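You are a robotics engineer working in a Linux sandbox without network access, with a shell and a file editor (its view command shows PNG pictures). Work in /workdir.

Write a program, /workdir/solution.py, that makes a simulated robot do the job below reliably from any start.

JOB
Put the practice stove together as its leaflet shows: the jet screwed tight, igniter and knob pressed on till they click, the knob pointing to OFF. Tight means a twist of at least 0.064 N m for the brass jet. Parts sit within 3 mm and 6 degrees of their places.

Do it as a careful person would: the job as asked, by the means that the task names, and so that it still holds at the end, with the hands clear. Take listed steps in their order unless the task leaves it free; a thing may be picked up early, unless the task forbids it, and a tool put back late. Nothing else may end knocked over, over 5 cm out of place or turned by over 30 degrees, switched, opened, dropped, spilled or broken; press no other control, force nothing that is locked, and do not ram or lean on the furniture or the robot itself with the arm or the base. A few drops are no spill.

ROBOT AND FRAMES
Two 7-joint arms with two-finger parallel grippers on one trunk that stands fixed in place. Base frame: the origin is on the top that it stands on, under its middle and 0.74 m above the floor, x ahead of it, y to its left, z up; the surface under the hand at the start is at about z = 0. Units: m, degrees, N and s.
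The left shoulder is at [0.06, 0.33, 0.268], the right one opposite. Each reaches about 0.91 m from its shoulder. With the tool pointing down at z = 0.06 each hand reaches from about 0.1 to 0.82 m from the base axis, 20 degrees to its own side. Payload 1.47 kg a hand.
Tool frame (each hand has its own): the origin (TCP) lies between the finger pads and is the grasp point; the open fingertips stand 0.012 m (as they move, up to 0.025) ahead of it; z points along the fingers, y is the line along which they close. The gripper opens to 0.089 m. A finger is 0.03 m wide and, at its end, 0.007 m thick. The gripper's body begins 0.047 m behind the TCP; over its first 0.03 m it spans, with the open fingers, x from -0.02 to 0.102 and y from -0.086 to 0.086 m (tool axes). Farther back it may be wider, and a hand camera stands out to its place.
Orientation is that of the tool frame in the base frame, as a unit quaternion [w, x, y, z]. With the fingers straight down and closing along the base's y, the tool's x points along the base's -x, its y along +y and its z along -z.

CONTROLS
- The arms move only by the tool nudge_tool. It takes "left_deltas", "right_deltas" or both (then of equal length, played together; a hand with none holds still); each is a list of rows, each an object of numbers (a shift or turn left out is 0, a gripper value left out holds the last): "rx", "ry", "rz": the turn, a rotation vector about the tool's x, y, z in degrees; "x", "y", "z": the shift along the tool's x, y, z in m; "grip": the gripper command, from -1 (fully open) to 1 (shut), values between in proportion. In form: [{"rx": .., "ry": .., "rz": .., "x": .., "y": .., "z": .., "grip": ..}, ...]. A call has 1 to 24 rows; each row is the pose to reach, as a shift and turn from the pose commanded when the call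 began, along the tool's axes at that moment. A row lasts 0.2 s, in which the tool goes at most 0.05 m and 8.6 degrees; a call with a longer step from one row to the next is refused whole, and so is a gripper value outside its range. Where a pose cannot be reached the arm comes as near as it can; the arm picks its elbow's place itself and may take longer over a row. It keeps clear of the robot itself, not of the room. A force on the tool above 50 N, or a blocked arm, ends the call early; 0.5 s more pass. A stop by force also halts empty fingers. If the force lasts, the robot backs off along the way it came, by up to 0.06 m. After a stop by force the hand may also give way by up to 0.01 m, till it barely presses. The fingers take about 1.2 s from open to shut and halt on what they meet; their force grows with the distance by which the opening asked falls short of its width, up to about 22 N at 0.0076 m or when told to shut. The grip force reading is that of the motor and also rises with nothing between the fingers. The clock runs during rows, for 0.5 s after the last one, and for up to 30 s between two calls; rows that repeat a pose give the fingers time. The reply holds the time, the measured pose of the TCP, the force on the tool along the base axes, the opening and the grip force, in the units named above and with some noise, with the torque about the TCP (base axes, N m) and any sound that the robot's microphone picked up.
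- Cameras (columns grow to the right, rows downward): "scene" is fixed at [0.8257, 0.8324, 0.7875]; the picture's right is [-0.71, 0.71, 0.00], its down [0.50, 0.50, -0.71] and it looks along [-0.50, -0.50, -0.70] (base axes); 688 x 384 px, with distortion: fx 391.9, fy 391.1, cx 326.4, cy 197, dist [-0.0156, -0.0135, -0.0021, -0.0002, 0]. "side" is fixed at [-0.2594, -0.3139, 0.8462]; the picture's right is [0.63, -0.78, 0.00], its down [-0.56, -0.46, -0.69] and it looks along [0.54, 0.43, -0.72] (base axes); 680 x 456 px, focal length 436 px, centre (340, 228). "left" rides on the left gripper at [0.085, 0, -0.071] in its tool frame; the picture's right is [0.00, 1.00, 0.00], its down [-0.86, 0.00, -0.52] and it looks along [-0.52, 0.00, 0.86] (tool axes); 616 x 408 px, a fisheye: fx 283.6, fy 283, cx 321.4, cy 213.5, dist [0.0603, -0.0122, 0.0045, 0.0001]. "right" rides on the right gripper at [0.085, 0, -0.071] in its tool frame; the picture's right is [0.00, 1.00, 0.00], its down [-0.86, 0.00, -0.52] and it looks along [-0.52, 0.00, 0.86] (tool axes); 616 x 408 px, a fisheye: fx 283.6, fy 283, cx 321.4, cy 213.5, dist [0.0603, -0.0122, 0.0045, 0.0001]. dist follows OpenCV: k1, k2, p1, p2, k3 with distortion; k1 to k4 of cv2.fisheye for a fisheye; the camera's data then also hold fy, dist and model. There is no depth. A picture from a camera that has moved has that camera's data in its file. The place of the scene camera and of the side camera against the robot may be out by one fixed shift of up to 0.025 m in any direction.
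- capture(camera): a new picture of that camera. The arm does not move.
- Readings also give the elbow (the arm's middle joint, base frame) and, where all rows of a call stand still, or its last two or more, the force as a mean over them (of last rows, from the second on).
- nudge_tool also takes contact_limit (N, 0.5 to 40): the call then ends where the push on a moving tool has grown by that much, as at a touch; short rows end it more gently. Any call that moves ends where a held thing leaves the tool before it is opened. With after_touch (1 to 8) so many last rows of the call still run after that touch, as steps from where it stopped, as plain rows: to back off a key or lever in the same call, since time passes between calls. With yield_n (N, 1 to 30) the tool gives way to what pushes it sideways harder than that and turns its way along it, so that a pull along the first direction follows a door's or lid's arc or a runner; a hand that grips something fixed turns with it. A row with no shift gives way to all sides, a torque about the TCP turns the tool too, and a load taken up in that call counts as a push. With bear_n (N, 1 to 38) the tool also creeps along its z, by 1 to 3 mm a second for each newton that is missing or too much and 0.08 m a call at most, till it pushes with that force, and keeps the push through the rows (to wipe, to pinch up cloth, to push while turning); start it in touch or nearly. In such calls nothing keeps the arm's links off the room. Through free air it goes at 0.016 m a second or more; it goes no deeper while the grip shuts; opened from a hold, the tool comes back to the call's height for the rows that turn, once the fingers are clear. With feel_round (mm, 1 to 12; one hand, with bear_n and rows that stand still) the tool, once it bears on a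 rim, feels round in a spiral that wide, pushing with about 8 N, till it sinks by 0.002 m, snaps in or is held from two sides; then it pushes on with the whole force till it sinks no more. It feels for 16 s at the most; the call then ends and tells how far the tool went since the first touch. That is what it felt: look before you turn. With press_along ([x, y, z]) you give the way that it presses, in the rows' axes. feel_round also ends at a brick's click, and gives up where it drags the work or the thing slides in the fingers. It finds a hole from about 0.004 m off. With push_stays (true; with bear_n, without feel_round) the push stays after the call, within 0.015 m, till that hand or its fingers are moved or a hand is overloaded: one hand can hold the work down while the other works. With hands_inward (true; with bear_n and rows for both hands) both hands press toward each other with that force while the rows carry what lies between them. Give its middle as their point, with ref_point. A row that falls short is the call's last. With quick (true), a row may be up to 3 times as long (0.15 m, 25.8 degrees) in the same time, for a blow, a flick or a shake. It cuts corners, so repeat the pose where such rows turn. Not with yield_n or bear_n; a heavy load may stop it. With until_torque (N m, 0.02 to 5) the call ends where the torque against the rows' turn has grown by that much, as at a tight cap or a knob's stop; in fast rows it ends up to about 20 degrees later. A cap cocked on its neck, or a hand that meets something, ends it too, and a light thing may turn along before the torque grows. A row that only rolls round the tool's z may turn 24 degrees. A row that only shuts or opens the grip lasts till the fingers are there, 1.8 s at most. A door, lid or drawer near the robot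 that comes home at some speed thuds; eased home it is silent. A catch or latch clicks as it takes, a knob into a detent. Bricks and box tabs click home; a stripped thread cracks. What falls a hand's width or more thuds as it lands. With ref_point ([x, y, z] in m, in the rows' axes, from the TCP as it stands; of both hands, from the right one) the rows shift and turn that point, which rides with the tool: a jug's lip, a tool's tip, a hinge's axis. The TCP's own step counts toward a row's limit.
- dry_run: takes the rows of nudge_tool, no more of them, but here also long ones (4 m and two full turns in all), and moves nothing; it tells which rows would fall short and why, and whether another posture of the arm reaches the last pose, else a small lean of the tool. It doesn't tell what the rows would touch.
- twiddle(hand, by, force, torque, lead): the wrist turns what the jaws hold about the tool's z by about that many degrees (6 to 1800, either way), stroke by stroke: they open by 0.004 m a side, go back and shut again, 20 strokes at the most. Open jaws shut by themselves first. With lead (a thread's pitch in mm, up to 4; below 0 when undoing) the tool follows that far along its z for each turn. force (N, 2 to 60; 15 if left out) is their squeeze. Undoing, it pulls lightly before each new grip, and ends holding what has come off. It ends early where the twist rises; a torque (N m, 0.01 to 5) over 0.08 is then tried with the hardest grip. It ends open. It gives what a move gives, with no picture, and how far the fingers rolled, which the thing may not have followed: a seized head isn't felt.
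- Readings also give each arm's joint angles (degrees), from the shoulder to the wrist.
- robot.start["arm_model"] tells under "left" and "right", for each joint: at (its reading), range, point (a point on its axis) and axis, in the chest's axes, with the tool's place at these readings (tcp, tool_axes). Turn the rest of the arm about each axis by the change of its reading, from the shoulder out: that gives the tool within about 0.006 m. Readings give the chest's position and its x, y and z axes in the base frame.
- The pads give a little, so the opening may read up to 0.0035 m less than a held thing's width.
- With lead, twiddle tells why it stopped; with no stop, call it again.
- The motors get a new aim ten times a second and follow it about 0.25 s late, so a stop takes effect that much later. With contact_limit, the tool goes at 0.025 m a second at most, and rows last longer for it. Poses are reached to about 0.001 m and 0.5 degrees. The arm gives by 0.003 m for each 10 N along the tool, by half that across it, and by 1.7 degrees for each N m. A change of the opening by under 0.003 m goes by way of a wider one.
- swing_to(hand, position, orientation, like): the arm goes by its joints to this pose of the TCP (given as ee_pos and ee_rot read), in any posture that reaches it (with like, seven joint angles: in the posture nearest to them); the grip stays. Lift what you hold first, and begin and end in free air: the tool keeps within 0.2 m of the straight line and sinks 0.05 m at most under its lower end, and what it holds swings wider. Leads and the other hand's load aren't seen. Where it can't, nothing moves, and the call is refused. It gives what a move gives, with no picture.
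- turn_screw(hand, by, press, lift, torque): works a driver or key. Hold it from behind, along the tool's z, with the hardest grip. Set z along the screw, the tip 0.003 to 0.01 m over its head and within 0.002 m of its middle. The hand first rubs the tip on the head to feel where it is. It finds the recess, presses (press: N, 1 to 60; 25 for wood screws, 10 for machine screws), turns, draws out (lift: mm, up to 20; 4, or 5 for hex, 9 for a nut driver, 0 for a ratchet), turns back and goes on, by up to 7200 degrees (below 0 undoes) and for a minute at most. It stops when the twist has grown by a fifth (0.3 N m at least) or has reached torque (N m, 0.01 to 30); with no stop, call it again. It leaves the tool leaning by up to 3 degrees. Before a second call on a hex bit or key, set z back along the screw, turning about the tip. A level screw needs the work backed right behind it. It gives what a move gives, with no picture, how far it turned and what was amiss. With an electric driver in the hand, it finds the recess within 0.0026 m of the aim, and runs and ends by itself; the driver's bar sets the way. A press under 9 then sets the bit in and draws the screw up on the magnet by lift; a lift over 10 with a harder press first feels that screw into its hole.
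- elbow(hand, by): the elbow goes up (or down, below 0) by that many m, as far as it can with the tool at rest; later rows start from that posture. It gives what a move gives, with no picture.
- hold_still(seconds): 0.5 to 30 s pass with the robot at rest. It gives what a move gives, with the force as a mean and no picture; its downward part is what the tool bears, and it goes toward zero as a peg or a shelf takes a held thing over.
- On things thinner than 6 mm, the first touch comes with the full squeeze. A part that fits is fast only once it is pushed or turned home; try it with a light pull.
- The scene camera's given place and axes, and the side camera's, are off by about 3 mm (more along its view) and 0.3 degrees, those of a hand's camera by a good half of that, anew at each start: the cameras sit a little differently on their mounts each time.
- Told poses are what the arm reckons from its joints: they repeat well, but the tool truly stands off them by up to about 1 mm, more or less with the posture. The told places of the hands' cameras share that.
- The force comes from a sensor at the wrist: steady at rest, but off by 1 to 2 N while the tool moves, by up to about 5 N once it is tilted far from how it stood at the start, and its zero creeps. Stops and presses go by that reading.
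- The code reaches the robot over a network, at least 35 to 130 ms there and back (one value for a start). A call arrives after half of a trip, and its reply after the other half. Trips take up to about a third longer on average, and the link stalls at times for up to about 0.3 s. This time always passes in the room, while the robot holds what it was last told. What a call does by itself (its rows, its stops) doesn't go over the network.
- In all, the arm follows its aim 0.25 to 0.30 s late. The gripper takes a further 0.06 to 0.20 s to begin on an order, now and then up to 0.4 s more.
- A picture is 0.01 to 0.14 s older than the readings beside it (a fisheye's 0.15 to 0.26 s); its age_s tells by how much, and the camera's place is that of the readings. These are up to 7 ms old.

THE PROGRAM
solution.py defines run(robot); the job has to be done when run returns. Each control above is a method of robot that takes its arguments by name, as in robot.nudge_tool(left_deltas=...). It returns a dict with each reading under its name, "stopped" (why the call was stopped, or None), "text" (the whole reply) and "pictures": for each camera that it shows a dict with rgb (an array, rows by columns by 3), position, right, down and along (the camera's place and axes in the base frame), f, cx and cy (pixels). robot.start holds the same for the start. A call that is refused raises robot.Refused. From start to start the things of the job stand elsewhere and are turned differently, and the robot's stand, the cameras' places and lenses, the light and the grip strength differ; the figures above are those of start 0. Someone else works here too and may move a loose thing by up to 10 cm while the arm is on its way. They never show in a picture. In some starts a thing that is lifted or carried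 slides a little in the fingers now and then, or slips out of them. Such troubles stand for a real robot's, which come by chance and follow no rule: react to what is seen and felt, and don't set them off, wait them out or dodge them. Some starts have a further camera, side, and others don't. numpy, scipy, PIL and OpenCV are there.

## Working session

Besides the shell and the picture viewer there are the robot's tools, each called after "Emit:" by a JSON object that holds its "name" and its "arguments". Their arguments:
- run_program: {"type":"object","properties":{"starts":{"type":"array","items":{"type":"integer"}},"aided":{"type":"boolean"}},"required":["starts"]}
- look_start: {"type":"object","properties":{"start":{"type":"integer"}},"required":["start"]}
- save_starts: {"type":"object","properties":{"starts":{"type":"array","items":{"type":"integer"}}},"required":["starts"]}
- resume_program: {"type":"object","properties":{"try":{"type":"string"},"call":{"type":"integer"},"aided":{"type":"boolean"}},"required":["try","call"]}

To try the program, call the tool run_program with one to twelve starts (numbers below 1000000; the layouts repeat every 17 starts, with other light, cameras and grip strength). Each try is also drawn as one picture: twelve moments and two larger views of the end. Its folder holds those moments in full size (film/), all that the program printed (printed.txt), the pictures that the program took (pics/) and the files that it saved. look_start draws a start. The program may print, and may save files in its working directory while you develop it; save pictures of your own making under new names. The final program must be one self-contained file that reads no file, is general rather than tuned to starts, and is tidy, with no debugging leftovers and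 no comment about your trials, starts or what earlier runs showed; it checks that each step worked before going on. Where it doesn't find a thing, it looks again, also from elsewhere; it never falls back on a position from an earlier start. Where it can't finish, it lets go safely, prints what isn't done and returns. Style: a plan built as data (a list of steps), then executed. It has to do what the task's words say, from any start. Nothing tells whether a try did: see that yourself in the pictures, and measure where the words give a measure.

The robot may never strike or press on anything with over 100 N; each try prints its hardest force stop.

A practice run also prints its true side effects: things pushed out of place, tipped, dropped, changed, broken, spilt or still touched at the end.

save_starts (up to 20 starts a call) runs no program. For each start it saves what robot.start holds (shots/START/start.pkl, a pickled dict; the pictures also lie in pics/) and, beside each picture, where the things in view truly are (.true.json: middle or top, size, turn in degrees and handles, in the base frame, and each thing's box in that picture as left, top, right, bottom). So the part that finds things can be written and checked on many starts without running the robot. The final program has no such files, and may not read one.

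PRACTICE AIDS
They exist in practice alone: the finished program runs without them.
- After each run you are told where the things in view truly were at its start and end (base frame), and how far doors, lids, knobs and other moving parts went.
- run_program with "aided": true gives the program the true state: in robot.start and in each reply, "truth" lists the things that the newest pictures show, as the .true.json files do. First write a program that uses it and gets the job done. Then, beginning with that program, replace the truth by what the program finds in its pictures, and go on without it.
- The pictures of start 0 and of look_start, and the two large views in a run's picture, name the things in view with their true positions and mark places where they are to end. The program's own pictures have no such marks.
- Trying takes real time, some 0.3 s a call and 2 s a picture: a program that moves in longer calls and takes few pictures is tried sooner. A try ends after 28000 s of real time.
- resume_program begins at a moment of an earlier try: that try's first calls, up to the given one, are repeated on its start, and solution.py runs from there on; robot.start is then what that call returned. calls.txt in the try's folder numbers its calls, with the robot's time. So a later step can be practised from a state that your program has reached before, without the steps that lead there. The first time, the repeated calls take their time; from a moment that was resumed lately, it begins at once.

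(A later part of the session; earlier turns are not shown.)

```bash
cd /workdir; cat dev/x_debug.py dev/x_on.py dev/x_drop.py dev/off.py dev/ed.py dev/h1.py; ls runs | tail -40
```

```text
# ---- debugging hooks (development only)
import pickle, time, traceback, builtins, sys, resource
np.set_printoptions(precision=1, suppress=True, linewidth=200)
LOG = open('log.txt', 'a')
STATE = dict(n=0, calls=0, rig=None, tag='survey', t0=time.time(), fits=[])
def log(*a):
    builtins.print(f"[{STATE['calls']} {STATE['rig'].now['clock']:.0f}s]" if STATE['rig'] else '', *a, file=LOG, flush=True)
def print(*a):
    log('PRINT', *a)
    if not globals().get('QUIET') or str(a[0]).startswith(('Not done', 'The stove', 'Giving')): builtins.print(*a)
_call = Rig.call
def call(self, control, **kw):
    STATE['rig'] = self
    try: r = _call(self, control, **kw)
    except Refusal as e:
        log('REFUSED', control, str(e)[:200], np.array(kw.get('like', 0)).round(0)); raise
    STATE['calls'] += 1
    extra = [l[:110] for l in r['text'].split('\n') if l.startswith(('heard', 'fingers rolled', 'the right tool went', 'the left tool went')) or 'short' in l]
    if r.get('stopped') or extra: log('   ', control, {k: v for k, v in kw.items() if k in ('contact_limit', 'bear_n', 'feel_round')}, (r.get('stopped') or '')[:90], extra)
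    if control == 'capture': STATE['pic'] = r['pictures'][kw['camera']]
    return r
Rig.call = call
_look = Arm.look
def look(self):
    v = _look(self); STATE['n'] += 1; f = sys._getframe(1)
    if f.f_code.co_name == 'look_round': f = f.f_back
    v.tag = f"{STATE['n']:03d}_{STATE['tag']}_{f.f_code.co_name}".replace(' ', '-')
    pic = dict(STATE['pic']); pic['rgb'] = cv2.imencode('.png', np.ascontiguousarray(pic['rgb']))[1]; b = STATE['bench']
    pickle.dump(dict(pic=pic, r={k: x for k, x in self.rig.now.items() if k != 'pictures'}, arm=self.name, mount=self.mount_error, cal=self.calibrated, balance=self.balance,
                     poses=dict(b.poses), call=STATE['calls'], seated={s.name: p for s, p in b.seated.items()}, table=(b.table_edges, b.bare_spots, b.bare_room),
                     mounts={a.name: (a.mount_error, a.balance) for a in self.rig.arms}), open(v.tag + '.pkl', 'wb'))
    return v
Arm.look = look
TN = {'igniter': 'spark igniter', 'jet': 'brass jet', 'flame ring': 'brass flame ring', 'crown': 'brass crown', 'knob': 'stove knob'}
def trues(step):
    n = TN.get(step.name, step.name.rstrip(' 1234'))
    return [t for t in STATE['rig'].now.get('truth') or [] if t['name'] == n]
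def versus(step, pose):
    c = trues(step); at = apply(pose, step.part.middle)
    if not c: return '| no truth, at %s tilt %.0f' % (at * 1000, tilt_of(pose))
    t = min(c, key=lambda t: norm(np.array(t['centre']) - at))
    return f"| truth-est {(np.array(t['centre']) - at) * 1000} tilt {t['tilt']} vs {tilt_of(pose):.1f}"
_fit = fit
def fit(views, *a, **k):
    f = _fit(views, *a, **k); STATE['fits'].append(f); return f
def wrap_method(cls, name, after):
    old = getattr(cls, name)
    def new(self, *a, **k):
        STATE['fits'] = []; t = time.process_time()
        r = old(self, *a, **k)
        after(self, r, *a, **k)
        if time.process_time() - t > 12 and name in ('plan', 'route', 'guesses', 'recognise'): log('slow', name, '%.0f' % (time.process_time() - t))
        return r
    setattr(cls, name, new)
def sups():
    F = STATE['fits']
    return 'none' if not F else f'{F[0].support:.2f}/{F[0].count}' + (f' max {max(f.support for f in F):.2f}' if len(F) > 1 else '')
wrap_method(Bench, 'refine', lambda s, r, step, view: log(' refine', view.tag, r, sups(), versus(step, s.poses[step.name])))
wrap_method(Bench, 'find_fixture', lambda s, r, f, v: log('fixture', f.name, r, sups(), s.poses.get(f.name, np.eye(4))[:2, 3] * 1000))
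wrap_method(Bench, 'calibrate', lambda s, r, arm: log('calibrated', arm.name, arm.mount_error[:3, 3] * 1000, s.stove[:2, 3] * 1000, '%.2f' % yaw_of(s.stove)))
wrap_method(Bench, 'survey', lambda s, r: log('survey misses', [x.name for x in s.steps if x.name not in s.poses]))
wrap_method(Bench, 'sight_stove', lambda s, r, *a: log(' stove', sups(), s.stove[:2, 3] * 1000, '%.2f' % yaw_of(s.stove)))
wrap_method(Bench, 'guesses', lambda s, r, step, views, middle, half, cell: log('  guesses', views[0].tag[:3], '%.2f' % half[0], [f"{g[0]:.2f}{'f' if g[2] else 't'}" for g in r[:5]], versus(step, r[0][1]) if r else ''))
wrap_method(Bench, 'recognise', lambda s, r, step, views, place: log(' RECOGNISE', views[0].tag, len(views), place * 1000, r, sups(), versus(step, s.poses[step.name]) if r else [(t['centre'], t['tilt']) for t in trues(step)]))
def sits(s, r, step, seat, *a):
    f = STATE['fits'][-1]; off = inv(s.stove @ seat) @ f.pose
    log(' SITS', r, f'{f.support:.2f}/{f.count} key {f.key_support:.2f}', (apply(off, step.part.middle) - step.part.middle) * 1000, 'tilt %.1f yaw %.1f' % (tilt_of(off), yaw_of(off)), versus(step, s.stove @ seat))
wrap_method(Bench, 'sits_right', sits)
wrap_method(Planner, 'plan', lambda s, r: log(' plan', r.arm.name, 'seat' if r.to_seat else f'spot {r.goal[:3, 3] * 1000}', 'from', r.source[:3, 3] * 1000, 'q', r.posture.round(0), r.end.round(0), 'lean %.0f' % (180 - tilt_of(r.planned))))
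wrap_method(Arm, 'route', lambda s, r, a, goal, *x, **k: r is None and log('   no route', s.name, a.round(0), goal.round(0)))
_mg = Fitter.measure_grip
def measure_grip(self, view):
    e = self.errand; STATE['fits'] = []; g0 = e.grip; _mg(self, view); d = inv(e.grip) @ g0
    log(' grip', view.tag, sups(), 'open %.1f' % (e.arm.opening * 1000), 'moved', apply(inv(e.grip), self.part.middle) * 1000 - apply(inv(g0), self.part.middle) * 1000, unspin(d[:3, :3]), versus(self.step, view.tool @ inv(e.grip)))
Fitter.measure_grip = measure_grip
wrap_method(Fitter, 'insert', lambda s, r, aside: log(' insert', r, (inv(s.errand.goal) @ s.errand.arm.pose @ inv(s.errand.grip))[:3, 3] * 1000))
_perform = Fitter.perform
def perform(self):
    step = self.step
    STATE['tag'] = step.name; STATE['fitter'] = self; log('=====', step.name, 'real %.0f' % (time.time() - STATE['t0']))
    if not globals().get('GO_ON'): return _perform(self)
    try: _perform(self)
    except Hopeless as e:
        print('SKIPPED', step.name, e)
        if any(a.held_width is not None for a in self.rig.arms): raise
Fitter.perform = perform
_check = Arm.check
def check(self, reply):
    try: return _check(self, reply)
    except Dropped:
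        log('  DROP at', self.pose[:3, 3] * 1000, 'open %.1f' % (self.opening * 1000), (reply['stopped'] or '')[:60]); raise
Arm.check = check
_init = Bench.__init__
def init(self, *a):
    _init(self, *a); STATE['bench'] = self
Bench.__init__ = init
_run = run
def run(robot):
    pickle.dump({k: v for k, v in dict(robot.start).items() if k != 'pictures'}, open('start.pkl', 'wb'))
    try: _run(robot)
    except Exception:
        log(traceback.format_exc()); builtins.print('CRASH', traceback.format_exc()[-600:])
    log('end, real %.0f cpu %.0f MB %.0f' % (time.time() - STATE['t0'], time.process_time(), resource.getrusage(resource.RUSAGE_SELF).ru_maxrss / 1000))
GO_ON = True


# ---- development only: lets parts fall on purpose, to practise the recovery
QUIET = GO_ON = True
ROUNDS = 12
DROPS = dict(rng=None, done=set(), left=None)
ODDS = {'igniter': .9, 'jet': .8, 'knob': .7, 'drip ring': .35, 'burner cup': .35, 'flame ring': .35, 'flame ring cover': .35, 'crown': .5, 'crown cap': .5}
_bring = Fitter.bring
def bring(self):
    if DROPS['rng'] is None: DROPS['rng'] = np.random.default_rng(int(abs(self.bench.stove[0, 3]) * 1e7))
    rng, e = DROPS['rng'], self.errand; arm = e.arm
    if self.step.name not in DROPS['done']:
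        DROPS['done'].add(self.step.name)
        if rng.uniform() < ODDS.get(self.step.name, .55):
            way = [arm.posture] + (arm.route(arm.posture, e.end, arm.tool_balls(), self.rig.obstacles(), low=True) or [])
            lengths = np.r_[0, np.cumsum([np.abs(b - a)[:6].max() + 1e-3 for a, b in zip(way, way[1:])])]
            at = lambda s: np.array([np.interp(s, lengths, np.array(way)[:, j]) for j in range(7)])
            s = rng.uniform() ** 1.3 * lengths[-1]
            arm.travel(at(max(s - 7, 0)))
            rows = arm.rows_to(arm.chain.pose(at(min(s + 7, lengths[-1]))), rng.uniform(.012, .03))
            rows += [dict(rows[-1]) for _ in range(3)]
            for row in rows[max(len(rows) // 2 - 2, 0):]: row['grip'] = float(1 - 2 * (arm.opening + .012) / FULL_OPENING)
            self.rig.call('nudge_tool', **{arm.name + '_deltas': rows})
            log('  INJECTED drop, share %.2f' % (s / lengths[-1]))
            arm.check(dict(stopped='left the tool'))
    _bring(self)
Fitter.bring = bring
_search = Bench.search
def search(self, step, near):
    if near is not None and self.close_in(step, near): return
    raise Hopeless('not seen nearby')
Bench.search = search
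import pickle,glob,json,sys,os,time
def boot(*extra):
    g={}
    for f in sorted(glob.glob('/workdir/src/[0-9]*.py'))+list(extra): exec(compile(open(f).read(),f,'exec'),g)
    return g
class Fake:
    class Refused(Exception): pass
    def __init__(s,start): s.start=start
def shot(s):
    st=pickle.load(open(f'/workdir/shots/{s}/start.pkl','rb')); T=[]
    for f in glob.glob(f'/workdir/shots/{s}/pics/*.true.json'):
        d=json.load(open(f)); d=d if isinstance(d,list) else d.get('things',d)
        for t in d:
            if not any(t['name']==u['name'] and t['centre']==u['centre'] for u in T): T.append(t)
    st['truth']=T
    return Fake(st)
class Run:
    def __init__(s,g,run):
        s.g=g; s.dir='/workdir/runs/'+run
        n=int(run.split('start')[1])
        s.robot=Fake(pickle.load(open(s.dir+'/start.pkl','rb'))) if os.path.exists(s.dir+'/start.pkl') else shot(n%17)
        s.rig=g['Rig'](s.robot)
    def has(s,f): return os.path.exists(f'{s.dir}/{f}.pkl')
    def view(s,f):
        d=pickle.load(open(f'{s.dir}/{f}.pkl','rb')); s.rig.now.update(d['r'])
        arm=[a for a in s.rig.arms if a.name==d['arm']][0]
        v=s.g['View'](d['pic'],arm); v.raw=d['pic']['rgb']; v.r=d['r']; v.tag=f
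        return v
def overlay(g,v,pieces,pose,size=300,depth=None,pad=30,full=False,gain=1.3,text=''):
    import cv2,numpy as np
    S=4; im=cv2.convertScaleAbs(cv2.resize(np.ascontiguousarray(v.raw[:,:,::-1]),None,fx=S,fy=S,interpolation=cv2.INTER_CUBIC),alpha=gain)
    T=np.linalg.inv(v.pose)@pose
    P,n,e,st,_=g['edge_samples'](v,pieces,T,v.depth() if depth is None else depth,2)
    U=v.pixels(g['apply'](T,P)); ok=(np.abs(((U-e)*n).sum(1))<0.8)&(st>0.024)
    U=(U+.5)*S
    for u,o in zip(U,ok): cv2.circle(im,tuple(u.astype(int)),2 if full else 1,(255,255,0) if o else (0,0,255),-1)
    if full: return cv2.resize(im,(size,int(size*408/616)),interpolation=cv2.INTER_AREA)
    if not len(U): U=(v.project(pose[:3,3])[None]+.5)*S
    mid=(U.min(0)+U.max(0))/2; sz=int((U.max(0)-U.min(0)).max()+pad*2)
    im=cv2.resize(cv2.getRectSubPix(im,(sz,sz),tuple(map(float,mid))),(size,size),interpolation=cv2.INTER_AREA)
    cv2.putText(im,text or v.tag,(3,12),0,0.4,(0,255,255),1)
    return im
NAMES={'igniter':'spark igniter','jet':'brass jet','drip':'drip ring','cup':'burner cup','flame':'brass flame ring','cover':'flame ring cover','crown':'brass crown','cap':'crown cap','knob':'stove knob','prong':'pan prong'}
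def tpose(g,t):
    up=g['upright']; n=t['name']; p=up(*t['centre'][:2],t['centre'][2]-t['size'][2]/2,t['yaw'])
    if n=='burner cup': p=p@up(0,-0.007,0,90)
    if n=='stove knob': p=p@up(yaw=90)
    if n=='pan prong': p=p@up(0.031,0,0,180)
    if n=='practice stove': p=up(t['centre'][0],t['centre'][1]+.0555,0)
    return p
def true_near(g,v,key):
    import numpy as np
    c=[t for t in v.r['truth'] if t['name']==NAMES[key.rstrip('0123')]]
    if not c: return None
    return tpose(g,min(c,key=lambda t:np.linalg.norm(np.array(t['centre'])-v.tool[:3,3])))
def calibrate(g,r):
    import numpy as np
    inv=np.linalg.inv; nudged=g['nudged']
    S=tpose(g,[t for t in r.robot.start['truth'] if t['name']=='practice stove'][0])
    V0=[r.view(f'{k}_done') for k in NAMES if r.has(f'{k}_done') and k!='knob']
    for a in r.rig.arms:
        V=[v for v in V0 if v.arm is a]
        if not V: continue
        ch,sup,n=g['solve_outlines'](V,g['STOVE'].pieces,lambda c:[inv(v.told@nudged(c[6:]))@S@nudged(c) for v in V],[.0007,.0007,1e-5,.1,.1,.2,.002,.002,.002,.2,.2,.2],10)
        a.mount_error=nudged(ch[6:]); a.calibrated=True; a.S=S@nudged(ch)
    return S
class Try:
    def __init__(s,g,run):
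        s.g=g; s.dir=glob.glob('/workdir/runs/'+run+'*')[0]; s.robot=Fake(pickle.load(open(s.dir+'/start.pkl','rb'))); s.rig=g['Rig'](s.robot)
        s.bench=g['Bench'](s.rig,g['PLAN']); s.steps={x.name:x for x in g['PLAN']}
    def tags(s,pat='*'): return sorted(os.path.basename(f)[:-4] for f in glob.glob(f'{s.dir}/[0-9][0-9][0-9]_{pat}.pkl'))
    def view(s,n):
        import cv2
        f=glob.glob(f'{s.dir}/{n:03d}_*.pkl')[0] if isinstance(n,int) else f'{s.dir}/{n}.pkl'
        d=pickle.load(open(f,'rb')); s.rig.now.update(d['r']); pic=dict(d['pic']); pic['rgb']=cv2.imdecode(pic['rgb'],1)
        arm=[a for a in s.rig.arms if a.name==d['arm']][0]; arm.balance=d['balance']
        if d['cal']: arm.mount_error,arm.calibrated=d['mount'],True
        v=s.g['View'](pic,arm); v.raw=pic['rgb']; v.r=d['r']; v.tag=os.path.basename(f)[:-4]; v.poses=d['poses']; v.call=d['call']
        s.bench.poses={}; s.rig.solids={}
        shapes={**{k:x.part for k,x in s.steps.items()},**{x.name:x for x in (s.g['STOVE'],s.g['LEAFLET'],s.g['HOLDER'])}}
        s.bench.seated={}
        for k,p in d['poses'].items(): s.bench.note(k,shapes[k],p)
        s.bench.seated={s.steps[k]:p for k,p in d.get('seated',{}).items()}
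        if 'table' in d: s.bench.table_edges,s.bench.bare_spots,s.bench.bare_room=d['table']
        return v
def sub(p,*pairs):
    p='/workdir/'+p; s=open(p).read()
    for a,b in pairs:
        assert s.count(a)==1,(p,a,s.count(a)); s=s.replace(a,b)
    open(p,'w').write(s)
def between(p,a,b,new):
    p='/workdir/'+p; s=open(p).read(); i=s.index(a); j=s.index(b,i+1) if b else len(s)
    open(p,'w').write(s[:i]+new+s[j:])
# offline planning test: layouts, optionally with the target moved
from off import *
g=boot(); globals().update(g); np.set_printoptions(precision=0,suppress=True,linewidth=200)
TN={'igniter':'spark igniter','jet':'brass jet','flame ring':'brass flame ring','crown':'brass crown','knob':'stove knob'}
def tp(t):
    n=t['name']; p=tpose(g,t)
    if n=='stove leaflet': p=p@upright(0,-.0965,0,90)
    if n=='prong holder': p=p@upright(yaw=90)
    return p
def world(s):
    rb=shot(s); rig=Rig(rb); b=Bench(rig,PLAN); T={t['name']:tp(t) for t in rb.start['truth']}; G=np.stack(np.meshgrid(np.arange(-.1,.7,.03),np.arange(-.45,.7,.03),0),-1).reshape(-1,3); b.bare_spots=G; b.bare_room=np.minimum(np.minimum(G[:,0]+.1,.7-G[:,0]),np.minimum(G[:,1]+.45,.7-G[:,1]))
    b.note('stove',STOVE,T['practice stove']); b.note('leaflet',LEAFLET,T['stove leaflet']); b.note('prong holder',HOLDER,T['prong holder'])
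    for st in PLAN:
        n=TN.get(st.name,st.name)
        if st.part is PRONG: b.note(st.name,st.part,T['prong holder']@SLOTS[int(st.name[-1])-1])
        elif n in T: b.note(st.name,st.part,T[n])
    log=[]
    def setq(arm,q):
        P=arm.chain.pose(q); rig.now[arm.name+'_joint angles']=q; rig.now[arm.name+'_ee_pos']=P[:3,3]; rig.now[arm.name+'_ee_rot']=np.roll(Rotation.from_matrix(P[:3,:3]).as_quat(),1)
    def call(control,**k):
        if control=='swing_to':
            arm=[a for a in rig.arms if a.name==k['hand']][0]; setq(arm,np.array(k['like'])); log.append(k['position'][2])
        if control=='nudge_tool':
            for a in rig.arms:
                rows=k.get(a.name+'_deltas')
                if rows and 'grip' in rows[-1]: rig.now[a.name+'_opening']=(1-rows[-1]['grip'])/2*FULL_OPENING
        return dict(stopped=None,text='')
    rig.call=call
    for a in rig.arms: setq(a,a.rest)
    return rig,b,None,log
def do(rig,b,W,log,st):
    out=''; W=Fitter(b,st)
    for k in range(3):
        e=W.hover(); e.grip=e.planned; arm=e.arm; lean=180-tilt_of(e.grip); P=b.forget(st.name)
        rig.now[arm.name+'_opening']=e.hold.width; arm.take(st.part.balls(e.grip)); del log[:]
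        ok=arm.travel(e.end) or arm.go_to_any([moved(e.goal@e.grip,(st.entry+.035)*UP)]) is not None; arm.take(None)
        if not ok: raise Trouble('no carry')
        out+=arm.name[0]+('F' if e.posture[5]<0 else '')+(f'[lean {lean:.0f} from {P[:2,3]*1000}]' if not e.to_seat or lean>1 else '')+f'{(max(log)-(arm.pose[2,3] if e.to_seat else 0))*100:.0f}/{len(log)} '
        b.note(st.name,st.part,e.goal)
        if e.to_seat: b.seated[st]=inv(b.stove)@e.goal; return out
    raise Trouble('loop')
if __name__=='__main__':
  for s in map(int,sys.argv[1:]):
    rig,b,W,log=world(s); t0=time.time(); out=[]
    for st in PLAN:
        if st.name not in b.poses: out.append(st.name+' unseen'); continue
        P=b.poses[st.name]
        try: out.append(do(rig,b,W,log,st))
        except Trouble as e:
            out.append(f'**{st.name} {P[:2,3]*1000}: {e}**'); P=b.seats(st)[0]; b.note(st.name,st.part,P); b.seated[st]=inv(b.stove)@P
    print(s,'%.0fs'%(time.time()-t0),'|'.join(out),flush=True)
015_start15
015_start16
015_start5
015_start9
016_start4
016_start9
017_start4
018_start34
018_start35
018_start36
018_start37
018_start38
018_start39
018_start40
018_start41
018_start42
018_start43
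018_start44
018_start45
019_start34
019_start35
019_start36
019_start37
019_start38
019_start43
019_start44
019_start45
020_start43
021_start44
022_start36
023_start56
023_start57
023_start58
023_start59
023_start63
023_start64
023_start65
023_start67
024_start63
025_start63
```

```bash
cd /workdir; grep -n "" runs/023_start63/log.txt | sed -n 1,90p | cut -c1-220; cat solution.py | head -80; cat runs/025_start63/printed.txt | cut -c1-250 | head -80
```

```text
1:[33 42s] fixture stove True 0.73/575 [321.8  32.4]
2:[33 42s] fixture leaflet True 0.45/890 [540.6  28.3]
3:[33 42s] fixture prong holder True none [ 552. -344.]
4:[46 63s] calibrated right [-0.6 -0.7  1.2] [320.3  30.7] -0.05
5:[61 87s] calibrated left [-0.5 -0.5  1.8] [320.1  30.6] -0.04
6:[61 87s] fixture leaflet True 0.59/896 [540.6  27.9]
7:[61 87s] survey misses []
8:[61 87s] ===== igniter real 132
9:[61 87s]  plan right seat from [498. 130.   0.] q [  46.   40.    0.   83.    0.   57. -104.] [  49.    7.    0.  123.    0.   50. -131.] lean 0
10:[68 107s]  refine 017_igniter_pick True 0.92/38 | truth-est [-0.4 -1.   0. ] tilt 0 vs 0.0
11:[68 107s]  plan right seat from [497.4 129.    0. ] q [  46.   40.    0.   83.    0.   57. -104.] [  49.    7.    0.  123.    0.   50. -131.] lean 0
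12:[72 115s]  refine 018_igniter_pick True 0.83/60 | truth-est [-0.4 -1.1  0. ] tilt 0 vs 0.0
13:[77 121s]  grip 019_igniter_pick 0.72/18 max 0.72 open 12.8 moved [0.2 0.1 0.5] [ 0.1 -0.4 -0. ] | truth-est [-0.7 -0.8 -0. ] tilt 0 vs 0.4
14:[78 123s]   INJECTED drop, share 0.09
15:[78 123s]   DROP at [468.  108.9 147.5] open 25.3 left the tool
16:[78 123s] PRINT igniter: it slipped out of the fingers
17:[93 148s]   guesses 020 0.06 ['1.00t', '1.00t', '1.00t', '1.00t', '1.00t'] | truth-est [-2.3  0.1 10.8] tilt 0 vs 167.9
18:[93 148s]  RECOGNISE 020_igniter_close_in 3 [483.1 118.9  30. ] True 0.52/95 max 0.84 | truth-est [-0.4 -1.2  0. ] tilt 0 vs 0.0
19:[93 148s]  plan right seat from [481.4 118.2  -0. ] q [  47.   36.    0.   89.    0.   54. -103.] [  49.    7.    0.  123.    0.   50. -131.] lean 0
20:[101 165s]  refine 023_igniter_pick True 0.83/36 | truth-est [-0.8 -1.6  0. ] tilt 0 vs 0.0
21:[106 170s]  grip 024_igniter_pick 0.95/21 max 1.00 open 12.8 moved [-1.   0.4  1.5] [ 0.   0.7 -0. ] | truth-est [-1.1 -0.5  1.6] tilt 0 vs 0.7
22:[112 176s]  grip 025_igniter_bring 0.81/21 max 0.81 open 12.8 moved [-0.2  0.3 -0.5] [ 0.  -0.1 -0. ] | truth-est [-1.2 -0.9  1.2] tilt 0 vs 0.6
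23:[112 176s]  stove 0.98/119 [320.  31.] -0.05
24:[116 182s]     nudge_tool {'contact_limit': 3} stopped in row 7 (right hand): the force on the tool changed by as much as was asked; the  []
25:[117 184s]  insert True [ 1.3 -0.7 -1.1]
26:[120 189s] PRINT igniter: it does not click
27:[127 196s]  grip 026_igniter_bring 1.00/20 max 1.00 open 12.8 moved [ 0.1 -0.3  0.1] [-0.1  0.   0. ] | truth-est [-1.7 -0.6  0.9] tilt 0 vs 0.6
28:[146 227s]   guesses 027 0.06 ['1.00t', '1.00t', '1.00t', '1.00t', '1.00t'] | truth-est [ 60.2  45.5 -72.2] tilt 0 vs 63.5
29:[146 227s]  RECOGNISE 027_igniter_close_in 3 [481.8 118.6  17. ] True 0.06/144 max 0.89 | truth-est [ 0.1 -0.5  0. ] tilt 0 vs 0.0
30:[146 227s]  plan left seat from [480.9 119.5   0. ] q [ 27.  12.   0. 127.   0.  41.  -4.] [ 44.  -1.   0. 132.   0.  49. -16.] lean 0
31:[153 243s]  refine 030_igniter_pick True 0.80/60 | truth-est [ 0.7 -0.8  0. ] tilt 0 vs 0.0
32:[158 248s]  grip 031_igniter_pick 1.00/20 max 1.00 open 12.8 moved [ 0.  -0.3 -0.1] [-0.1  0.1  0. ] | truth-est [ 0.6 -0.5  0.1] tilt 0 vs 0.2
33:[163 253s]  grip 032_igniter_bring 1.00/21 max 1.00 open 12.8 moved [-0.1 -0.   0. ] [ 0.  -0.7 -0. ] | truth-est [-0.3 -0.6  0.1] tilt 0 vs 0.5
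34:[163 253s]  stove 1.00/168 [320.1  30.4] -0.07
35:[167 259s]     nudge_tool {'contact_limit': 3} stopped in row 10 (left hand): the force on the tool changed by as much as was asked; the  []
36:[167 259s]  insert True [ 0.   0.1 -0.6]
37:[170 264s] PRINT igniter: it does not click
38:[175 271s]  grip 033_igniter_bring 0.81/21 max 0.81 open 12.8 moved [-0.5  0.1 -2. ] [0.  0.4 0. ] | truth-est [ 1.4 -0.6  0.9] tilt 1 vs 0.1
39:[179 277s]     nudge_tool {'contact_limit': 3} stopped in row 9 (left hand): the force on the tool changed by as much as was asked; the c []
40:[192 295s]   guesses 034 0.06 ['1.00t', '1.00t', '1.00t', '1.00t', '1.00t'] | truth-est [-1.6  0.3 11.6] tilt 0 vs 171.4
41:[192 295s]  RECOGNISE 034_igniter_close_in 3 [480.3 119.8  17. ] True 0.45/102 max 0.93 | truth-est [-0.2 -0.4  0. ] tilt 0 vs 0.0
42:[192 295s]  plan right seat from [481.2 119.4   0. ] q [47. 36.  0. 89.  0. 54. 17.] [ 49.   7.   0. 123.   0.  50.  49.] lean 0
43:[202 316s]  refine 037_igniter_pick True 0.84/61 | truth-est [-0.  -0.3  0. ] tilt 0 vs 0.0
44:[207 322s]  grip 038_igniter_pick 0.75/20 max 0.75 open 12.8 moved [-0.2  0.  -0.4] [ 0.1  0.  -0. ] | truth-est [ 0.5 -0.1  0.5] tilt 0 vs 0.1
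45:[213 328s]  grip 039_igniter_bring 1.00/19 max 1.00 open 12.8 moved [-0.  -0.  -0.2] [ 0.  -0.3 -0. ] | truth-est [ 0.3 -0.8  0.6] tilt 0 vs 0.5
46:[213 328s]  stove 1.00/128 [320.2  30.5] 0.02
47:[217 334s]     nudge_tool {'contact_limit': 3} stopped in row 10 (right hand): the force on the tool changed by as much as was asked; the []
48:[217 334s]  insert True [-0.4 -0.3  0.5]
49:[220 339s] PRINT igniter: it does not click
50:[227 346s]  grip 040_igniter_bring 0.72/18 max 0.75 open 12.8 moved [-0.9  0.1  1.7] [ 0.  1. -0.] | truth-est [ 1.1 -0.2  1.3] tilt 0 vs 0.9
51:[231 352s]     nudge_tool {'contact_limit': 3} stopped in row 10 (right hand): the force on the tool changed by as much as was asked; the []
52:[247 379s]   guesses 041 0.06 ['1.00t', '1.00t', '1.00t', '1.00t', '1.00t'] | truth-est [ 62.9  36.7 -76. ] tilt 0 vs 42.1
53:[247 379s]  RECOGNISE 041_igniter_close_in 3 [481.  119.3  17. ] True 0.12/108 max 0.88 | truth-est [-0.  -0.5 -0.6] tilt 0 vs 0.3
54:[247 379s]  plan left seat from [482.1 119.5   0.6] q [  27.   12.    0.  127.   -0.   41. -123.] [  44.   -1.    0.  132.    0.   49. -106.] lean 0
55:[253 390s]  refine 044_igniter_pick True 0.91/22 | truth-est [ 0.6 -0.6 -0.6] tilt 0 vs 0.3
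56:[258 396s]  grip 045_igniter_pick 0.75/20 max 0.75 open 12.8 moved [ 0.   0.4 -0.4] [0.1 0.5 0. ] | truth-est [ 0.  -0.9 -0.3] tilt 0 vs 0.3
57:[263 400s]  grip 046_igniter_bring 0.95/20 max 0.95 open 12.8 moved [-0.   0.3  0.2] [-0.1 -0.6  0. ] | truth-est [ 0.4 -0.4 -0.8] tilt 0 vs 0.3
58:[263 400s]  stove 1.00/142 [320.3  30.8] -0.04
59:[267 406s]     nudge_tool {'contact_limit': 3} stopped in row 10 (left hand): the force on the tool changed by as much as was asked; the  ['heard: snap']
60:[267 406s]  insert True [-0.3 -0.1  0.6]
61:[269 409s] ===== jet real 569
62:[269 409s]  plan right seat from [198. 202.   0.] q [ 75.  25.   0. 108.   0.  47. -15.] [ 54.   2.   0. 130.   0.  48. -36.] lean 0
63:[277 422s]  refine 047_jet_pick True 0.39/59 max 0.56 | truth-est [-0.4 -0.8  0. ] tilt 0 vs 0.0
64:[277 422s]  plan right seat from [197.4 201.8  -0. ] q [ 76.  25.   0. 108.   0.  47. -22.] [ 54.   2.   0. 130.   0.  48. -36.] lean 0
65:[282 429s]  refine 048_jet_pick True 0.61/75 max 0.61 | truth-est [-0.4 -1.5  0. ] tilt 0 vs 0.0
66:[287 435s]  grip 049_jet_pick 0.62/45 max 0.63 open 14.1 moved [-0.3  0.4 -0.2] [ 0.  -0.3  0. ] | truth-est [ 0.4 -1.6  0.5] tilt 0 vs 0.3
67:[290 440s]   INJECTED drop, share 0.76
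68:[290 440s]   DROP at [319.5  34.7 145.8] open 26.2 left the tool
69:[290 440s] PRINT jet: it slipped out of the fingers
70:[306 467s]   guesses 050 0.06 ['1.00t', '1.00t', '1.00t', '1.00t', '1.00t'] | truth-est [ 0.1 -1.7 -2.3] tilt 90 vs 39.6
71:[306 467s]  RECOGNISE 050_jet_close_in 3 [302.6  70.2 110. ] True 0.36/159 max 0.43 | truth-est [ 2.  -3.   1.5] tilt 90 vs 95.7
72:[306 467s]  plan left spot [320.3 118.8  70. ] from [299.9  76.1  76.3] q [  51.  -24.    0.  154.   -6.   46. -131.] [ -60.   47.   55.  135.   35.   76. -143.] lean 90
73:[310 478s]     nudge_tool {'contact_limit': 4} stopped in row 13 (left hand): the force on the tool changed by as much as was asked; the  []
74:[312 479s]  refine 053_jet_pick True 0.32/73 max 0.36 | truth-est [ 2.  -3.   1.5] tilt 90 vs 95.7
75:[312 479s] PRINT jet: the fingers did not get down to it
76:[313 481s]  plan right spot [ 275.2 -141.2   70. ] from [299.9  76.1  76.3] q [  64.    2.    0.  128.   -7.   48. -105.] [ -67.   41.   55.  143.   34.   78. -148.] lean 90
77:[320 496s]     nudge_tool {'contact_limit': 4} stopped in row 13 (right hand): the force on the tool changed by as much as was asked; the []
78:[322 497s]  refine 054_jet_pick True 0.39/71 max 0.39 | truth-est [ 2.  -3.   1.5] tilt 90 vs 95.7
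79:[322 497s] PRINT jet: the fingers did not get down to it
80:[324 500s]  plan right spot [ 275.2 -141.2   70. ] from [299.9  76.1  76.3] q [ 118.    4.  -55.  128.   -2.   47. -109.] [ -67.   41.   55.  143.   34.   78. -148.] lean 90
81:[328 509s]     nudge_tool {'contact_limit': 4} stopped in row 13 (right hand): the force on the tool changed by as much as was asked; the []
82:[330 510s]  refine 055_jet_pick True 0.37/71 max 0.49 | truth-est [ 2.  -3.   1.5] tilt 90 vs 95.7
83:[330 510s] PRINT jet: the fingers did not get down to it
84:[331 512s]  plan left spot [320.3 118.8  70. ] from [299.9  76.1  76.3] q [ 109.  -40.  -55.  151.  -44.   60. -101.] [ -60.   47.   55.  135.   35.   76. -143.] lean 90
85:[341 532s]     nudge_tool {'contact_limit': 4} stopped in row 13 (left hand): the force on the tool changed by as much as was asked; the  []
86:[343 533s]  refine 056_jet_pick True 0.38/72 max 0.38 | truth-est [ 2.  -3.   1.5] tilt 90 vs 95.7
87:[343 533s] PRINT jet: the fingers did not get down to it
88:[345 536s]  plan right spot [ 423.5 -386.1    7. ] from [299.9  76.1  76.3] q [ 48.  31.  25.  90. 159. -61.  86.] [-27.  21.  25. 119. 167. -42.  67.] lean 90
89:[356 555s]     nudge_tool {'contact_limit': 4} stopped in row 13 (right hand): the force on the tool changed by as much as was asked; the []
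90:[358 556s]  refine 057_jet_pick True 0.32/72 max 0.34 | truth-est [ 2.  -3.   1.5] tilt 90 vs 95.7
import numpy as np
def ring(r):
    return [(t['centre'], t['tilt'], t['yaw'],t['foot_top_z']) for t in r.get('truth') or [] if t['name'] in ('spark igniter',)]
def show(tag,r):
    print(tag, r['left_ee_pos'], r['left_force'], r.get('left_mean force'), r['left_torque'], r['left_opening'], (r.get('stopped') or '')[:60], [l for l in r['text'].split('\n') if l.startswith('heard')])
def run(robot):
    s=robot.start
    show('start',s)
    for f in (2,3,4,5,6,8,10,14):
        show(f,robot.nudge_tool(left_deltas=[{}]*5, bear_n=f))
    print(ring(robot.capture(camera='left')))
    show('open',robot.nudge_tool(left_deltas=[{'grip':0.5}]))
    print(ring(robot.capture(camera='left')))
    show('up',robot.nudge_tool(left_deltas=[{'z':-0.004}]))
    show('shut',robot.nudge_tool(left_deltas=[{'grip':1}]))
    for i in range(5):
        show('pull',robot.nudge_tool(left_deltas=[{'z':-0.001}]*4))
    print(ring(robot.capture(camera='left')))
start [0.3726, 0.0307, 0.1001] [-0.5, 1.1, -0.5] None [-0.06, -0.11, 0.04] 0.0128 stopped in row 10 (left hand): the force on the tool changed ['heard: snap']
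2 [0.3726, 0.0308, 0.1001] [-1.5, 1.7, 2.6] [-1.48, 1.88, 2.2] [-0.05, -0.06, 0.02] 0.0128  []
3 [0.3726, 0.0308, 0.1001] [-1.4, 1.7, 2.9] [-1.38, 1.67, 2.83] [-0.06, -0.06, 0.03] 0.0128  []
4 [0.3726, 0.0308, 0.1001] [-1.4, 1.5, 3.1] [-1.63, 1.82, 3.53] [-0.04, -0.05, 0.03] 0.0128  []
5 [0.3726, 0.0308, 0.1001] [-2.2, 2.2, 4.9] [-2.14, 2.2, 4.95] [-0.01, -0.04, 0.03] 0.0128  []
6 [0.3726, 0.0308, 0.1001] [-2.5, 2.4, 5.2] [-2.58, 2.5, 5.65] [-0.03, -0.07, 0.03] 0.0128  []
8 [0.3726, 0.0308, 0.1] [-3.6, 3.1, 7.5] [-3.66, 3.26, 7.69] [-0.01, -0.08, 0.03] 0.0128  []
10 [0.3726, 0.0307, 0.1] [-4.7, 4.0, 10.0] [-4.28, 3.82, 9.4] [0.03, -0.04, 0.03] 0.0128  []
14 [0.3727, 0.0307, 0.0999] [-6.0, 5.3, 13.7] [-5.87, 5.29, 13.49] [0.06, -0.01, 0.0] 0.0128  []
[([0.373, 0.03, 0.087], 0, 52.0, [0.07, 0.104])]
open [0.3727, 0.0307, 0.0999] [-0.6, 0.4, 0.2] [-0.76, 0.41, 0.32] [-0.09, -0.13, 0.02] 0.0224  []
[([0.373, 0.03, 0.087], 0, 52.0, [0.07, 0.104])]
up [0.3732, 0.0304, 0.099] [-0.5, 0.3, 3.0] None [-0.03, -0.11, 0.01] 0.0224  []
shut [0.3731, 0.0301, 0.099] [-1.5, 1.0, 4.9] [-1.13, 1.07, 4.52] [-0.06, -0.05, 0.02] 0.0128  []
pull [0.3731, 0.0302, 0.099] [0.7, -2.0, 2.4] [0.58, -2.0, 2.12] [-0.09, -0.08, 0.01] 0.0128  []
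pull [0.373, 0.0302, 0.099] [1.1, -2.5, 0.7] [1.46, -2.75, 0.02] [-0.14, -0.14, 0.02] 0.0128  []
pull [0.373, 0.0302, 0.099] [2.3, -3.3, -2.0] [2.29, -3.53, -2.12] [-0.18, -0.15, 0.0] 0.0128  []
pull [0.373, 0.0303, 0.099] [3.3, -4.4, -4.3] [3.16, -4.3, -4.4] [-0.16, -0.14, 0.0] 0.0128  []
pull [0.3726, 0.0308, 0.1019] [0.4, -2.0, -0.4] [0.92, -2.24, -0.74] [-0.08, -0.2, 0.01] 0.0128  ['heard: pop']
[([0.373, 0.03, 0.09], 0, 53.0, [0.073, 0.107])]
```

```bash
cd /workdir; for r in runs/019_* runs/023_* runs/018_*; do echo == $r; grep -E "=====|insert|snap|pop|click" $r/log.txt | awk '/===== (igniter|knob)/{p=1} /===== (jet|drip|burner|flame|crown|pan)/{p=0} p' | cut -c1-170; done | head -220
```

```text
== runs/019_start34
[64 82s] ===== igniter real 117
[91 121s]     nudge_tool {'contact_limit': 3} stopped in row 10 (left hand): the force on the tool changed by as much as was asked; the  ['heard: snap']
[91 121s]  insert True [-0.5  0.6 -0.4]
[813 1305s] ===== knob real 1974
[910 1427s]     nudge_tool {'contact_limit': 3} stopped in row 10 (left hand): the force on the tool changed by as much as was asked; the  ['heard: snap']
[910 1427s]  insert True [ 0.2 -0.5  0.8]
== runs/019_start35
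[68 93s] ===== igniter real 121
[97 141s]     nudge_tool {'contact_limit': 3} stopped in row 10 (right hand): the force on the tool changed by as much as was asked; the ['heard: snap']
[97 141s]  insert True [-0.2 -0.5 -0.3]
[776 1196s] ===== knob real 1575
[813 1254s]     nudge_tool {'contact_limit': 3} stopped in row 11 (left hand): the force on the tool changed by as much as was asked; the  ['heard: snap']
[813 1254s]  insert True [0.6 0.4 0.2]
== runs/019_start36
[64 83s] ===== igniter real 112
[181 275s]     nudge_tool {'contact_limit': 3} stopped in row 10 (left hand): the force on the tool changed by as much as was asked; the  ['heard: snap']
[181 275s]  insert True [-0.6  0.2 -0. ]
[759 1202s] ===== knob real 1681
[843 1320s]     nudge_tool {'contact_limit': 3} stopped in row 10 (right hand): the force on the tool changed by as much as was asked; the ['heard: snap']
[843 1320s]  insert True [0.5 0.7 0. ]
== runs/019_start37
[64 87s] ===== igniter real 121
[88 125s]     nudge_tool {'contact_limit': 3} stopped in row 9 (left hand): the force on the tool changed by as much as was asked; the c ['heard: snap']
[88 125s]  insert True [-0.2 -0.7  1.7]
[575 912s] ===== knob real 1219
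[660 1027s]     nudge_tool {'contact_limit': 3} stopped in row 11 (right hand): the force on the tool changed by as much as was asked; the ['heard: snap']
[660 1027s]  insert True [-0.9  0.4  0.9]
== runs/019_start38
[67 90s] ===== igniter real 122
[160 229s]     nudge_tool {'contact_limit': 3} stopped in row 11 (left hand): the force on the tool changed by as much as was asked; the  ['heard: snap']
[160 229s]  insert True [ 0.4  0.1 -0.3]
[691 1090s] ===== knob real 1471
[744 1165s]     nudge_tool {'contact_limit': 3} stopped in row 10 (left hand): the force on the tool changed by as much as was asked; the  ['heard: snap']
[744 1165s]  insert True [-0.4 -0.1  0.8]
== runs/019_start43
[64 82s] ===== igniter real 104
[90 125s]     nudge_tool {'contact_limit': 3} stopped in row 10 (right hand): the force on the tool changed by as much as was asked; the ['heard: snap']
[90 125s]  insert True [ 0.4 -0.5 -0. ]
[563 883s] ===== knob real 1134
[607 946s]     nudge_tool {'contact_limit': 3} stopped in row 11 (left hand): the force on the tool changed by as much as was asked; the  ['heard: snap']
[607 946s]  insert True [0.3 0.2 0.1]
== runs/019_start44
[62 86s] ===== igniter real 114
[92 135s]     nudge_tool {'bear_n': 8, 'feel_round': 5} stopped in row 2 (right hand): it sank and bears again, or is held from two sides; the com ['the right tool went s
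[92 135s]  insert True [ 0.1 -0.6  0.1]
[572 947s] ===== knob real 1286
[602 988s]     nudge_tool {'contact_limit': 3} stopped in row 10 (right hand): the force on the tool changed by as much as was asked; the ['heard: snap']
[602 988s]  insert True [-0.1 -0.1  0.9]
== runs/019_start45
[66 90s] ===== igniter real 118
[90 130s]     nudge_tool {'contact_limit': 3} stopped in row 10 (left hand): the force on the tool changed by as much as was asked; the  ['heard: snap']
[90 130s]  insert True [-0.1 -0.4  0.1]
[593 968s] ===== knob real 1307
[669 1077s]     nudge_tool {'bear_n': 8, 'feel_round': 5} stopped in row 2 (right hand): it sank and bears again, or is held from two sides; the com ['the right tool went
[669 1077s]  insert True [-0.3 -1.1  0.2]
== runs/023_start56
[65 87s] ===== igniter real 113
[855 1407s] ===== knob real 1968
[922 1512s]     nudge_tool {'contact_limit': 3} stopped in row 11 (left hand): the force on the tool changed by as much as was asked; the  ['heard: snap']
[922 1512s]  insert True [-0.  -0.   0.7]
== runs/023_start57
[64 89s] ===== igniter real 123
[989 1623s] ===== knob real 2133
[1056 1731s]     nudge_tool {'contact_limit': 3} stopped in row 10 (left hand): the force on the tool changed by as much as was asked; the  ['heard: snap']
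[1056 1731s]  insert True [-0.3 -0.   0.4]
== runs/023_start58
[62 82s] ===== igniter real 130
[131 184s]  insert True [-0.2  0.3 -4.5]
[134 189s] PRINT igniter: it does not click
[1115 1775s] ===== knob real 2494
[1190 1881s]     nudge_tool {'contact_limit': 3} stopped in row 10 (left hand): the force on the tool changed by as much as was asked; the  ['heard: snap']
[1190 1881s]  insert True [ 0.  -0.2  0.1]
== runs/023_start59
[63 88s] ===== igniter real 133
[1900 2977s] ===== knob real 4079
[1989 3104s]     nudge_tool {'contact_limit': 3} stopped in row 10 (right hand): the force on the tool changed by as much as was asked; the ['heard: snap']
[1989 3104s]  insert True [ 0.1 -0.1  0.3]
== runs/023_start63
[61 87s] ===== igniter real 132
[117 184s]  insert True [ 1.3 -0.7 -1.1]
[120 189s] PRINT igniter: it does not click
[167 259s]  insert True [ 0.   0.1 -0.6]
[170 264s] PRINT igniter: it does not click
[217 334s]  insert True [-0.4 -0.3  0.5]
[220 339s] PRINT igniter: it does not click
[267 406s]     nudge_tool {'contact_limit': 3} stopped in row 10 (left hand): the force on the tool changed by as much as was asked; the  ['heard: snap']
[267 406s]  insert True [-0.3 -0.1  0.6]
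[1756 2929s] ===== knob real 4668
[1789 2978s]     nudge_tool {'contact_limit': 3} stopped in row 11 (right hand): the force on the tool changed by as much as was asked; the ['heard: snap']
[1789 2978s]  insert True [-0.4 -0.1  0.4]
== runs/023_start64
[65 86s] ===== igniter real 131
[987 1656s] ===== knob real 2244
[1073 1785s]     nudge_tool {'bear_n': 8}  ['heard: snap']
[1073 1785s]  insert True [-1.3  0.2 -1.5]
== runs/023_start65
[63 84s] ===== igniter real 129
[115 168s]  insert True [-0.3  0.1 -0. ]
[116 169s]     nudge_tool {'bear_n': 10}  ['heard: snap']
[117 171s]     nudge_tool {}  ['heard: pop']
[877 1332s] ===== knob real 1889
[951 1452s]     nudge_tool {'contact_limit': 3} stopped in row 11 (right hand): the force on the tool changed by as much as was asked; the ['heard: snap']
[951 1452s]  insert True [ 0.3 -0.4 -0.2]
== runs/023_start67
[60 88s] ===== igniter real 127
[114 183s]     nudge_tool {'contact_limit': 3} stopped in row 10 (right hand): the force on the tool changed by as much as was asked; the ['heard: snap']
[114 183s]  insert True [-0.3 -0.4  0.1]
[753 1251s] ===== knob real 1760
[848 1391s]     nudge_tool {'contact_limit': 3} stopped in row 11 (right hand): the force on the tool changed by as much as was asked; the ['heard: snap']
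[848 1391s]  insert True [ 0.2 -0.1  0.3]
== runs/018_start34
== runs/018_start35
[68 85s] ===== igniter real 197
[98 135s]     nudge_tool {'contact_limit': 3} stopped in row 11 (right hand): the force on the tool changed by as much as was asked; the commanded pose now lies on the ro
[98 135s]  insert True [-0.1 -0.5 -0.1]
== runs/018_start36
[65 86s] ===== igniter real 199
== runs/018_start37
[65 90s] ===== igniter real 228
[89 135s]     nudge_tool {'contact_limit': 3} stopped in row 11 (left hand): the force on the tool changed by as much as was asked; the commanded pose now lies on the row
[89 135s]  insert True [0.  0.3 0.1]
[511 802s] ===== knob real 1584
== runs/018_start38
[66 87s] ===== igniter real 187
[1066 1625s] ===== knob real 2802
[1094 1667s]     nudge_tool {'contact_limit': 3} stopped in row 10 (left hand): the force on the tool changed by as much as was asked; the commanded pose now lies on the 
[1094 1667s]  insert True [0.3 0.5 0.4]
== runs/018_start39
[64 84s] ===== igniter real 217
[94 139s]     nudge_tool {'bear_n': 8, 'feel_round': 5} stopped in row 2 (right hand): it sank and bears again, or is held from two sides; the commanded pose is now the m
[94 139s]  insert True [-0.2 -0.5  0. ]
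[512 830s] ===== knob real 1729
[566 899s]     nudge_tool {'contact_limit': 3} stopped in row 10 (left hand): the force on the tool changed by as much as was asked; the commanded pose now lies on the ro
[566 899s]  insert True [-0.1 -0.7  0.6]
== runs/018_start40
[67 90s] ===== igniter real 227
[91 132s]     nudge_tool {'bear_n': 8, 'feel_round': 5} stopped in row 2 (left hand): it sank and bears again, or is held from two sides; the commanded pose is now the me
[91 132s]  insert True [-0.8  0.2 -0.2]
[560 887s] ===== knob real 1785
[583 916s]     nudge_tool {'contact_limit': 3} stopped in row 11 (left hand): the force on the tool changed by as much as was asked; the commanded pose now lies on the ro
[583 916s]  insert True [0.1 0.1 0.7]
== runs/018_start41
[61 82s] ===== igniter real 204
[89 125s]     nudge_tool {'contact_limit': 3} stopped in row 10 (left hand): the force on the tool changed by as much as was asked; the commanded pose now lies on the row
[89 125s]  insert True [-0.5  0.4  0.1]
[517 830s] ===== knob real 1842
[575 913s]     nudge_tool {'bear_n': 8, 'feel_round': 5} stopped in row 2 (left hand): it sank and bears again, or is held from two sides; the commanded pose is now the m
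[575 913s]  insert True [-0.5 -0.8  0.9]
== runs/018_start42
[63 87s] ===== igniter real 204
[91 138s]     nudge_tool {'contact_limit': 3} stopped in row 10 (right hand): the force on the tool changed by as much as was asked; the commanded pose now lies on the ro
[91 138s]  insert True [0.4 0.  0.5]
[597 952s] ===== knob real 2030
[631 993s]     nudge_tool {'contact_limit': 3} stopped in row 11 (right hand): the force on the tool changed by as much as was asked; the commanded pose now lies on the r
[631 993s]  insert True [ 0.  -0.2  0.5]
== runs/018_start43
[65 84s] ===== igniter real 224
[94 135s]     nudge_tool {'bear_n': 8, 'feel_round': 5} stopped in row 2 (right hand): it sank and bears again, or is held from two sides; the commanded pose is now the m
[94 135s]  insert True [ 0.2 -0.4 -0.4]
== runs/018_start44
[63 87s] ===== igniter real 217
[92 140s]     nudge_tool {'contact_limit': 3} stopped in row 10 (right hand): the force on the tool changed by as much as was asked; the commanded pose now lies on the ro
[92 140s]  insert True [ 0.2 -0.6  0.2]
== runs/018_start45
[68 89s] ===== igniter real 233
[92 133s]     nudge_tool {'contact_limit': 3} stopped in row 10 (left hand): the force on the tool changed by as much as was asked; the commanded pose now lies on the row
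[92 133s]  insert True [ 0.2 -0.5 -0.1]
```

```bash
cd /workdir; ls runs/023_start65 | grep -v pkl; sed -n 108,122p runs/023_start65/calls.txt | cut -c1-300; grep -n -i "igniter" runs/023_start65/*.txt | grep -v "^runs/023_start65/log" | head; sed -n 8,32p runs/023_start65/log.txt | cut -c1-200; cat runs/024_start63/printed.txt | cut -c1-220
```

```text
calls.txt
film
film.png
log.txt
pics
printed.txt
solution.py
108 160.1 s swing_to
109 161.0 s swing_to
110 162.1 s hold_still
111 162.1 s capture
112 163.5 s nudge_tool
113 164.3 s nudge_tool
114 165.1 s nudge_tool
115 167.7 s nudge_tool
116 169.3 s nudge_tool
117 171.3 s nudge_tool
118 173.1 s nudge_tool
119 174.7 s nudge_tool
120 176.2 s swing_to
121 177.4 s swing_to
122 178.5 s hold_still
[63 84s] ===== igniter real 129
[63 84s]  plan left seat from [480. -59.   0.] q [  43.   28.    0.  102.    0.   49. -107.] [  44.   -1.    0.  132.    0.   49. -106.] lean 0
[68 100s]  refine 017_igniter_pick True 0.73/37 | truth-est [-0.5  0.5  0. ] tilt 0 vs 0.0
[68 100s]  plan left seat from [478.5 -60.5   0. ] q [  43.   28.    0.  102.    0.   49. -107.] [  44.   -1.    0.  132.    0.   49. -106.] lean 0
[72 107s]  refine 018_igniter_pick True 0.92/13 | truth-est [-0.5  0.5  0. ] tilt 0 vs 0.0
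[77 112s]  grip 019_igniter_pick 0.94/18 max 0.94 open 12.8 moved [-0.  -0.2  0.1] [ 0.  -0.5  0. ] | truth-est [0.1 0.7 0.3] tilt 0 vs 0.5
[79 116s]     nudge_tool {}  ['heard: thud']
[79 116s]   INJECTED drop, share 0.31
[79 116s]   DROP at [440.9 -29.5 152.5] open 24.8 left the tool
[79 116s] PRINT igniter: it slipped out of the fingers
[95 140s]   guesses 020 0.06 ['1.00t', '1.00t', '1.00t', '1.00t', '1.00t'] | truth-est [  51.3   -7.7 -103.4] tilt 0 vs 21.2
[95 140s]  RECOGNISE 020_igniter_close_in 3 [459.7 -45.4  30. ] True 0.17/102 max 0.98 | truth-est [-1.4  0.5  0. ] tilt 0 vs 0.0
[95 140s]  plan right seat from [453.4 -39.5   0. ] q [ 36.  15.   0. 123.  -0.  42.  36.] [ 49.   7.   0. 123.  -0.  50.  49.] lean 0
[101 152s]  refine 023_igniter_pick True 0.97/60 | truth-est [-1.4  0.6  0. ] tilt 0 vs 0.0
[106 158s]  grip 024_igniter_pick 0.84/19 max 0.84 open 12.8 moved [-0.1  0.5 -0.3] [ 0.2  0.3 -0. ] | truth-est [-1.2  0.5  0.2] tilt 0 vs 0.2
[111 162s]  grip 025_igniter_bring 1.00/20 max 1.00 open 12.8 moved [ 0.2 -0.1  0.5] [-0.  -0.2  0. ] | truth-est [-1.1  0.3  0.3] tilt 0 vs 0.1
[111 162s]  stove 1.00/119 [321.1  29.4] -0.12
[115 168s]     nudge_tool {'contact_limit': 3} stopped in row 10 (right hand): the force on the tool changed by as much as was asked; the []
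[115 168s]  insert True [-0.3  0.1 -0. ]
[116 169s]     nudge_tool {'bear_n': 10}  ['heard: snap']
[117 171s]     nudge_tool {}  ['heard: pop']
[118 173s] ===== jet real 230
[118 173s]  plan right seat from [462. 142.   0.] q [50. 37.  0. 88. -0. 55. 20.] [ 54.   2.   0. 130.  -0.  48.  24.] lean 0
[123 178s]  refine 026_jet_pick True 0.59/59 max 0.81 | truth-est [-1.6  0.2  0. ] tilt 0 vs 0.0
[123 178s]  plan right seat from [463.6 141.8   0. ] q [49. 38.  0. 88. -0. 55. 58.] [ 54.   2.   0. 130.  -0.  48.  84.] lean 0
start [0.3728, 0.0303, 0.0995] [-0.7, 0.6, 1.5] None 0.0128 stopped in row 10 (left hand): the force on the tool changed []
[([0.373, 0.03, 0.088], 0, 52.0)]
push [0.3729, 0.0302, 0.099] [-3.9, 3.4, 9.6] [-3.74, 3.32, 8.87] 0.0128  []
[([0.373, 0.029, 0.088], 0, 52.0)]
pull [0.373, 0.0302, 0.0991] [-3.0, 2.6, 7.5] [-3.06, 2.79, 7.54] 0.0128  []
[([0.373, 0.029, 0.088], 0, 52.0)]
pull [0.3729, 0.0303, 0.099] [-1.3, 1.0, 2.8] [-1.32, 1.06, 3.17] 0.0128  ['heard: snap']
[([0.373, 0.03, 0.088], 0, 52.0)]
pull [0.3729, 0.0303, 0.0995] [-0.6, 0.3, 1.5] [-0.57, 0.31, 1.56] 0.0128  ['heard: pop']
[([0.373, 0.03, 0.088], 0, 53.0)]
pull [0.3726, 0.0304, 0.1008] [-0.9, 0.7, 0.6] [-0.7, 0.4, 0.34] 0.0128  []
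[([0.373, 0.03, 0.089], 0, 53.0)]
pull [0.3725, 0.0308, 0.1026] [-0.6, 0.4, 0.3] [-0.73, 0.35, 0.35] 0.0128  []
[([0.373, 0.03, 0.091], 0, 53.0)]
pull [0.3726, 0.0307, 0.1036] [-0.5, 0.1, 0.2] [-0.49, 0.26, 0.18] 0.0128  []
[([0.373, 0.03, 0.092], 0, 53.0)]
down [0.3731, 0.0305, 0.0994] [-0.5, 0.4, 1.7] None 0.0128 stopped in row 4 (left hand): the force on the tool changed  []
[([0.373, 0.03, 0.088], 0, 53.0)]
```

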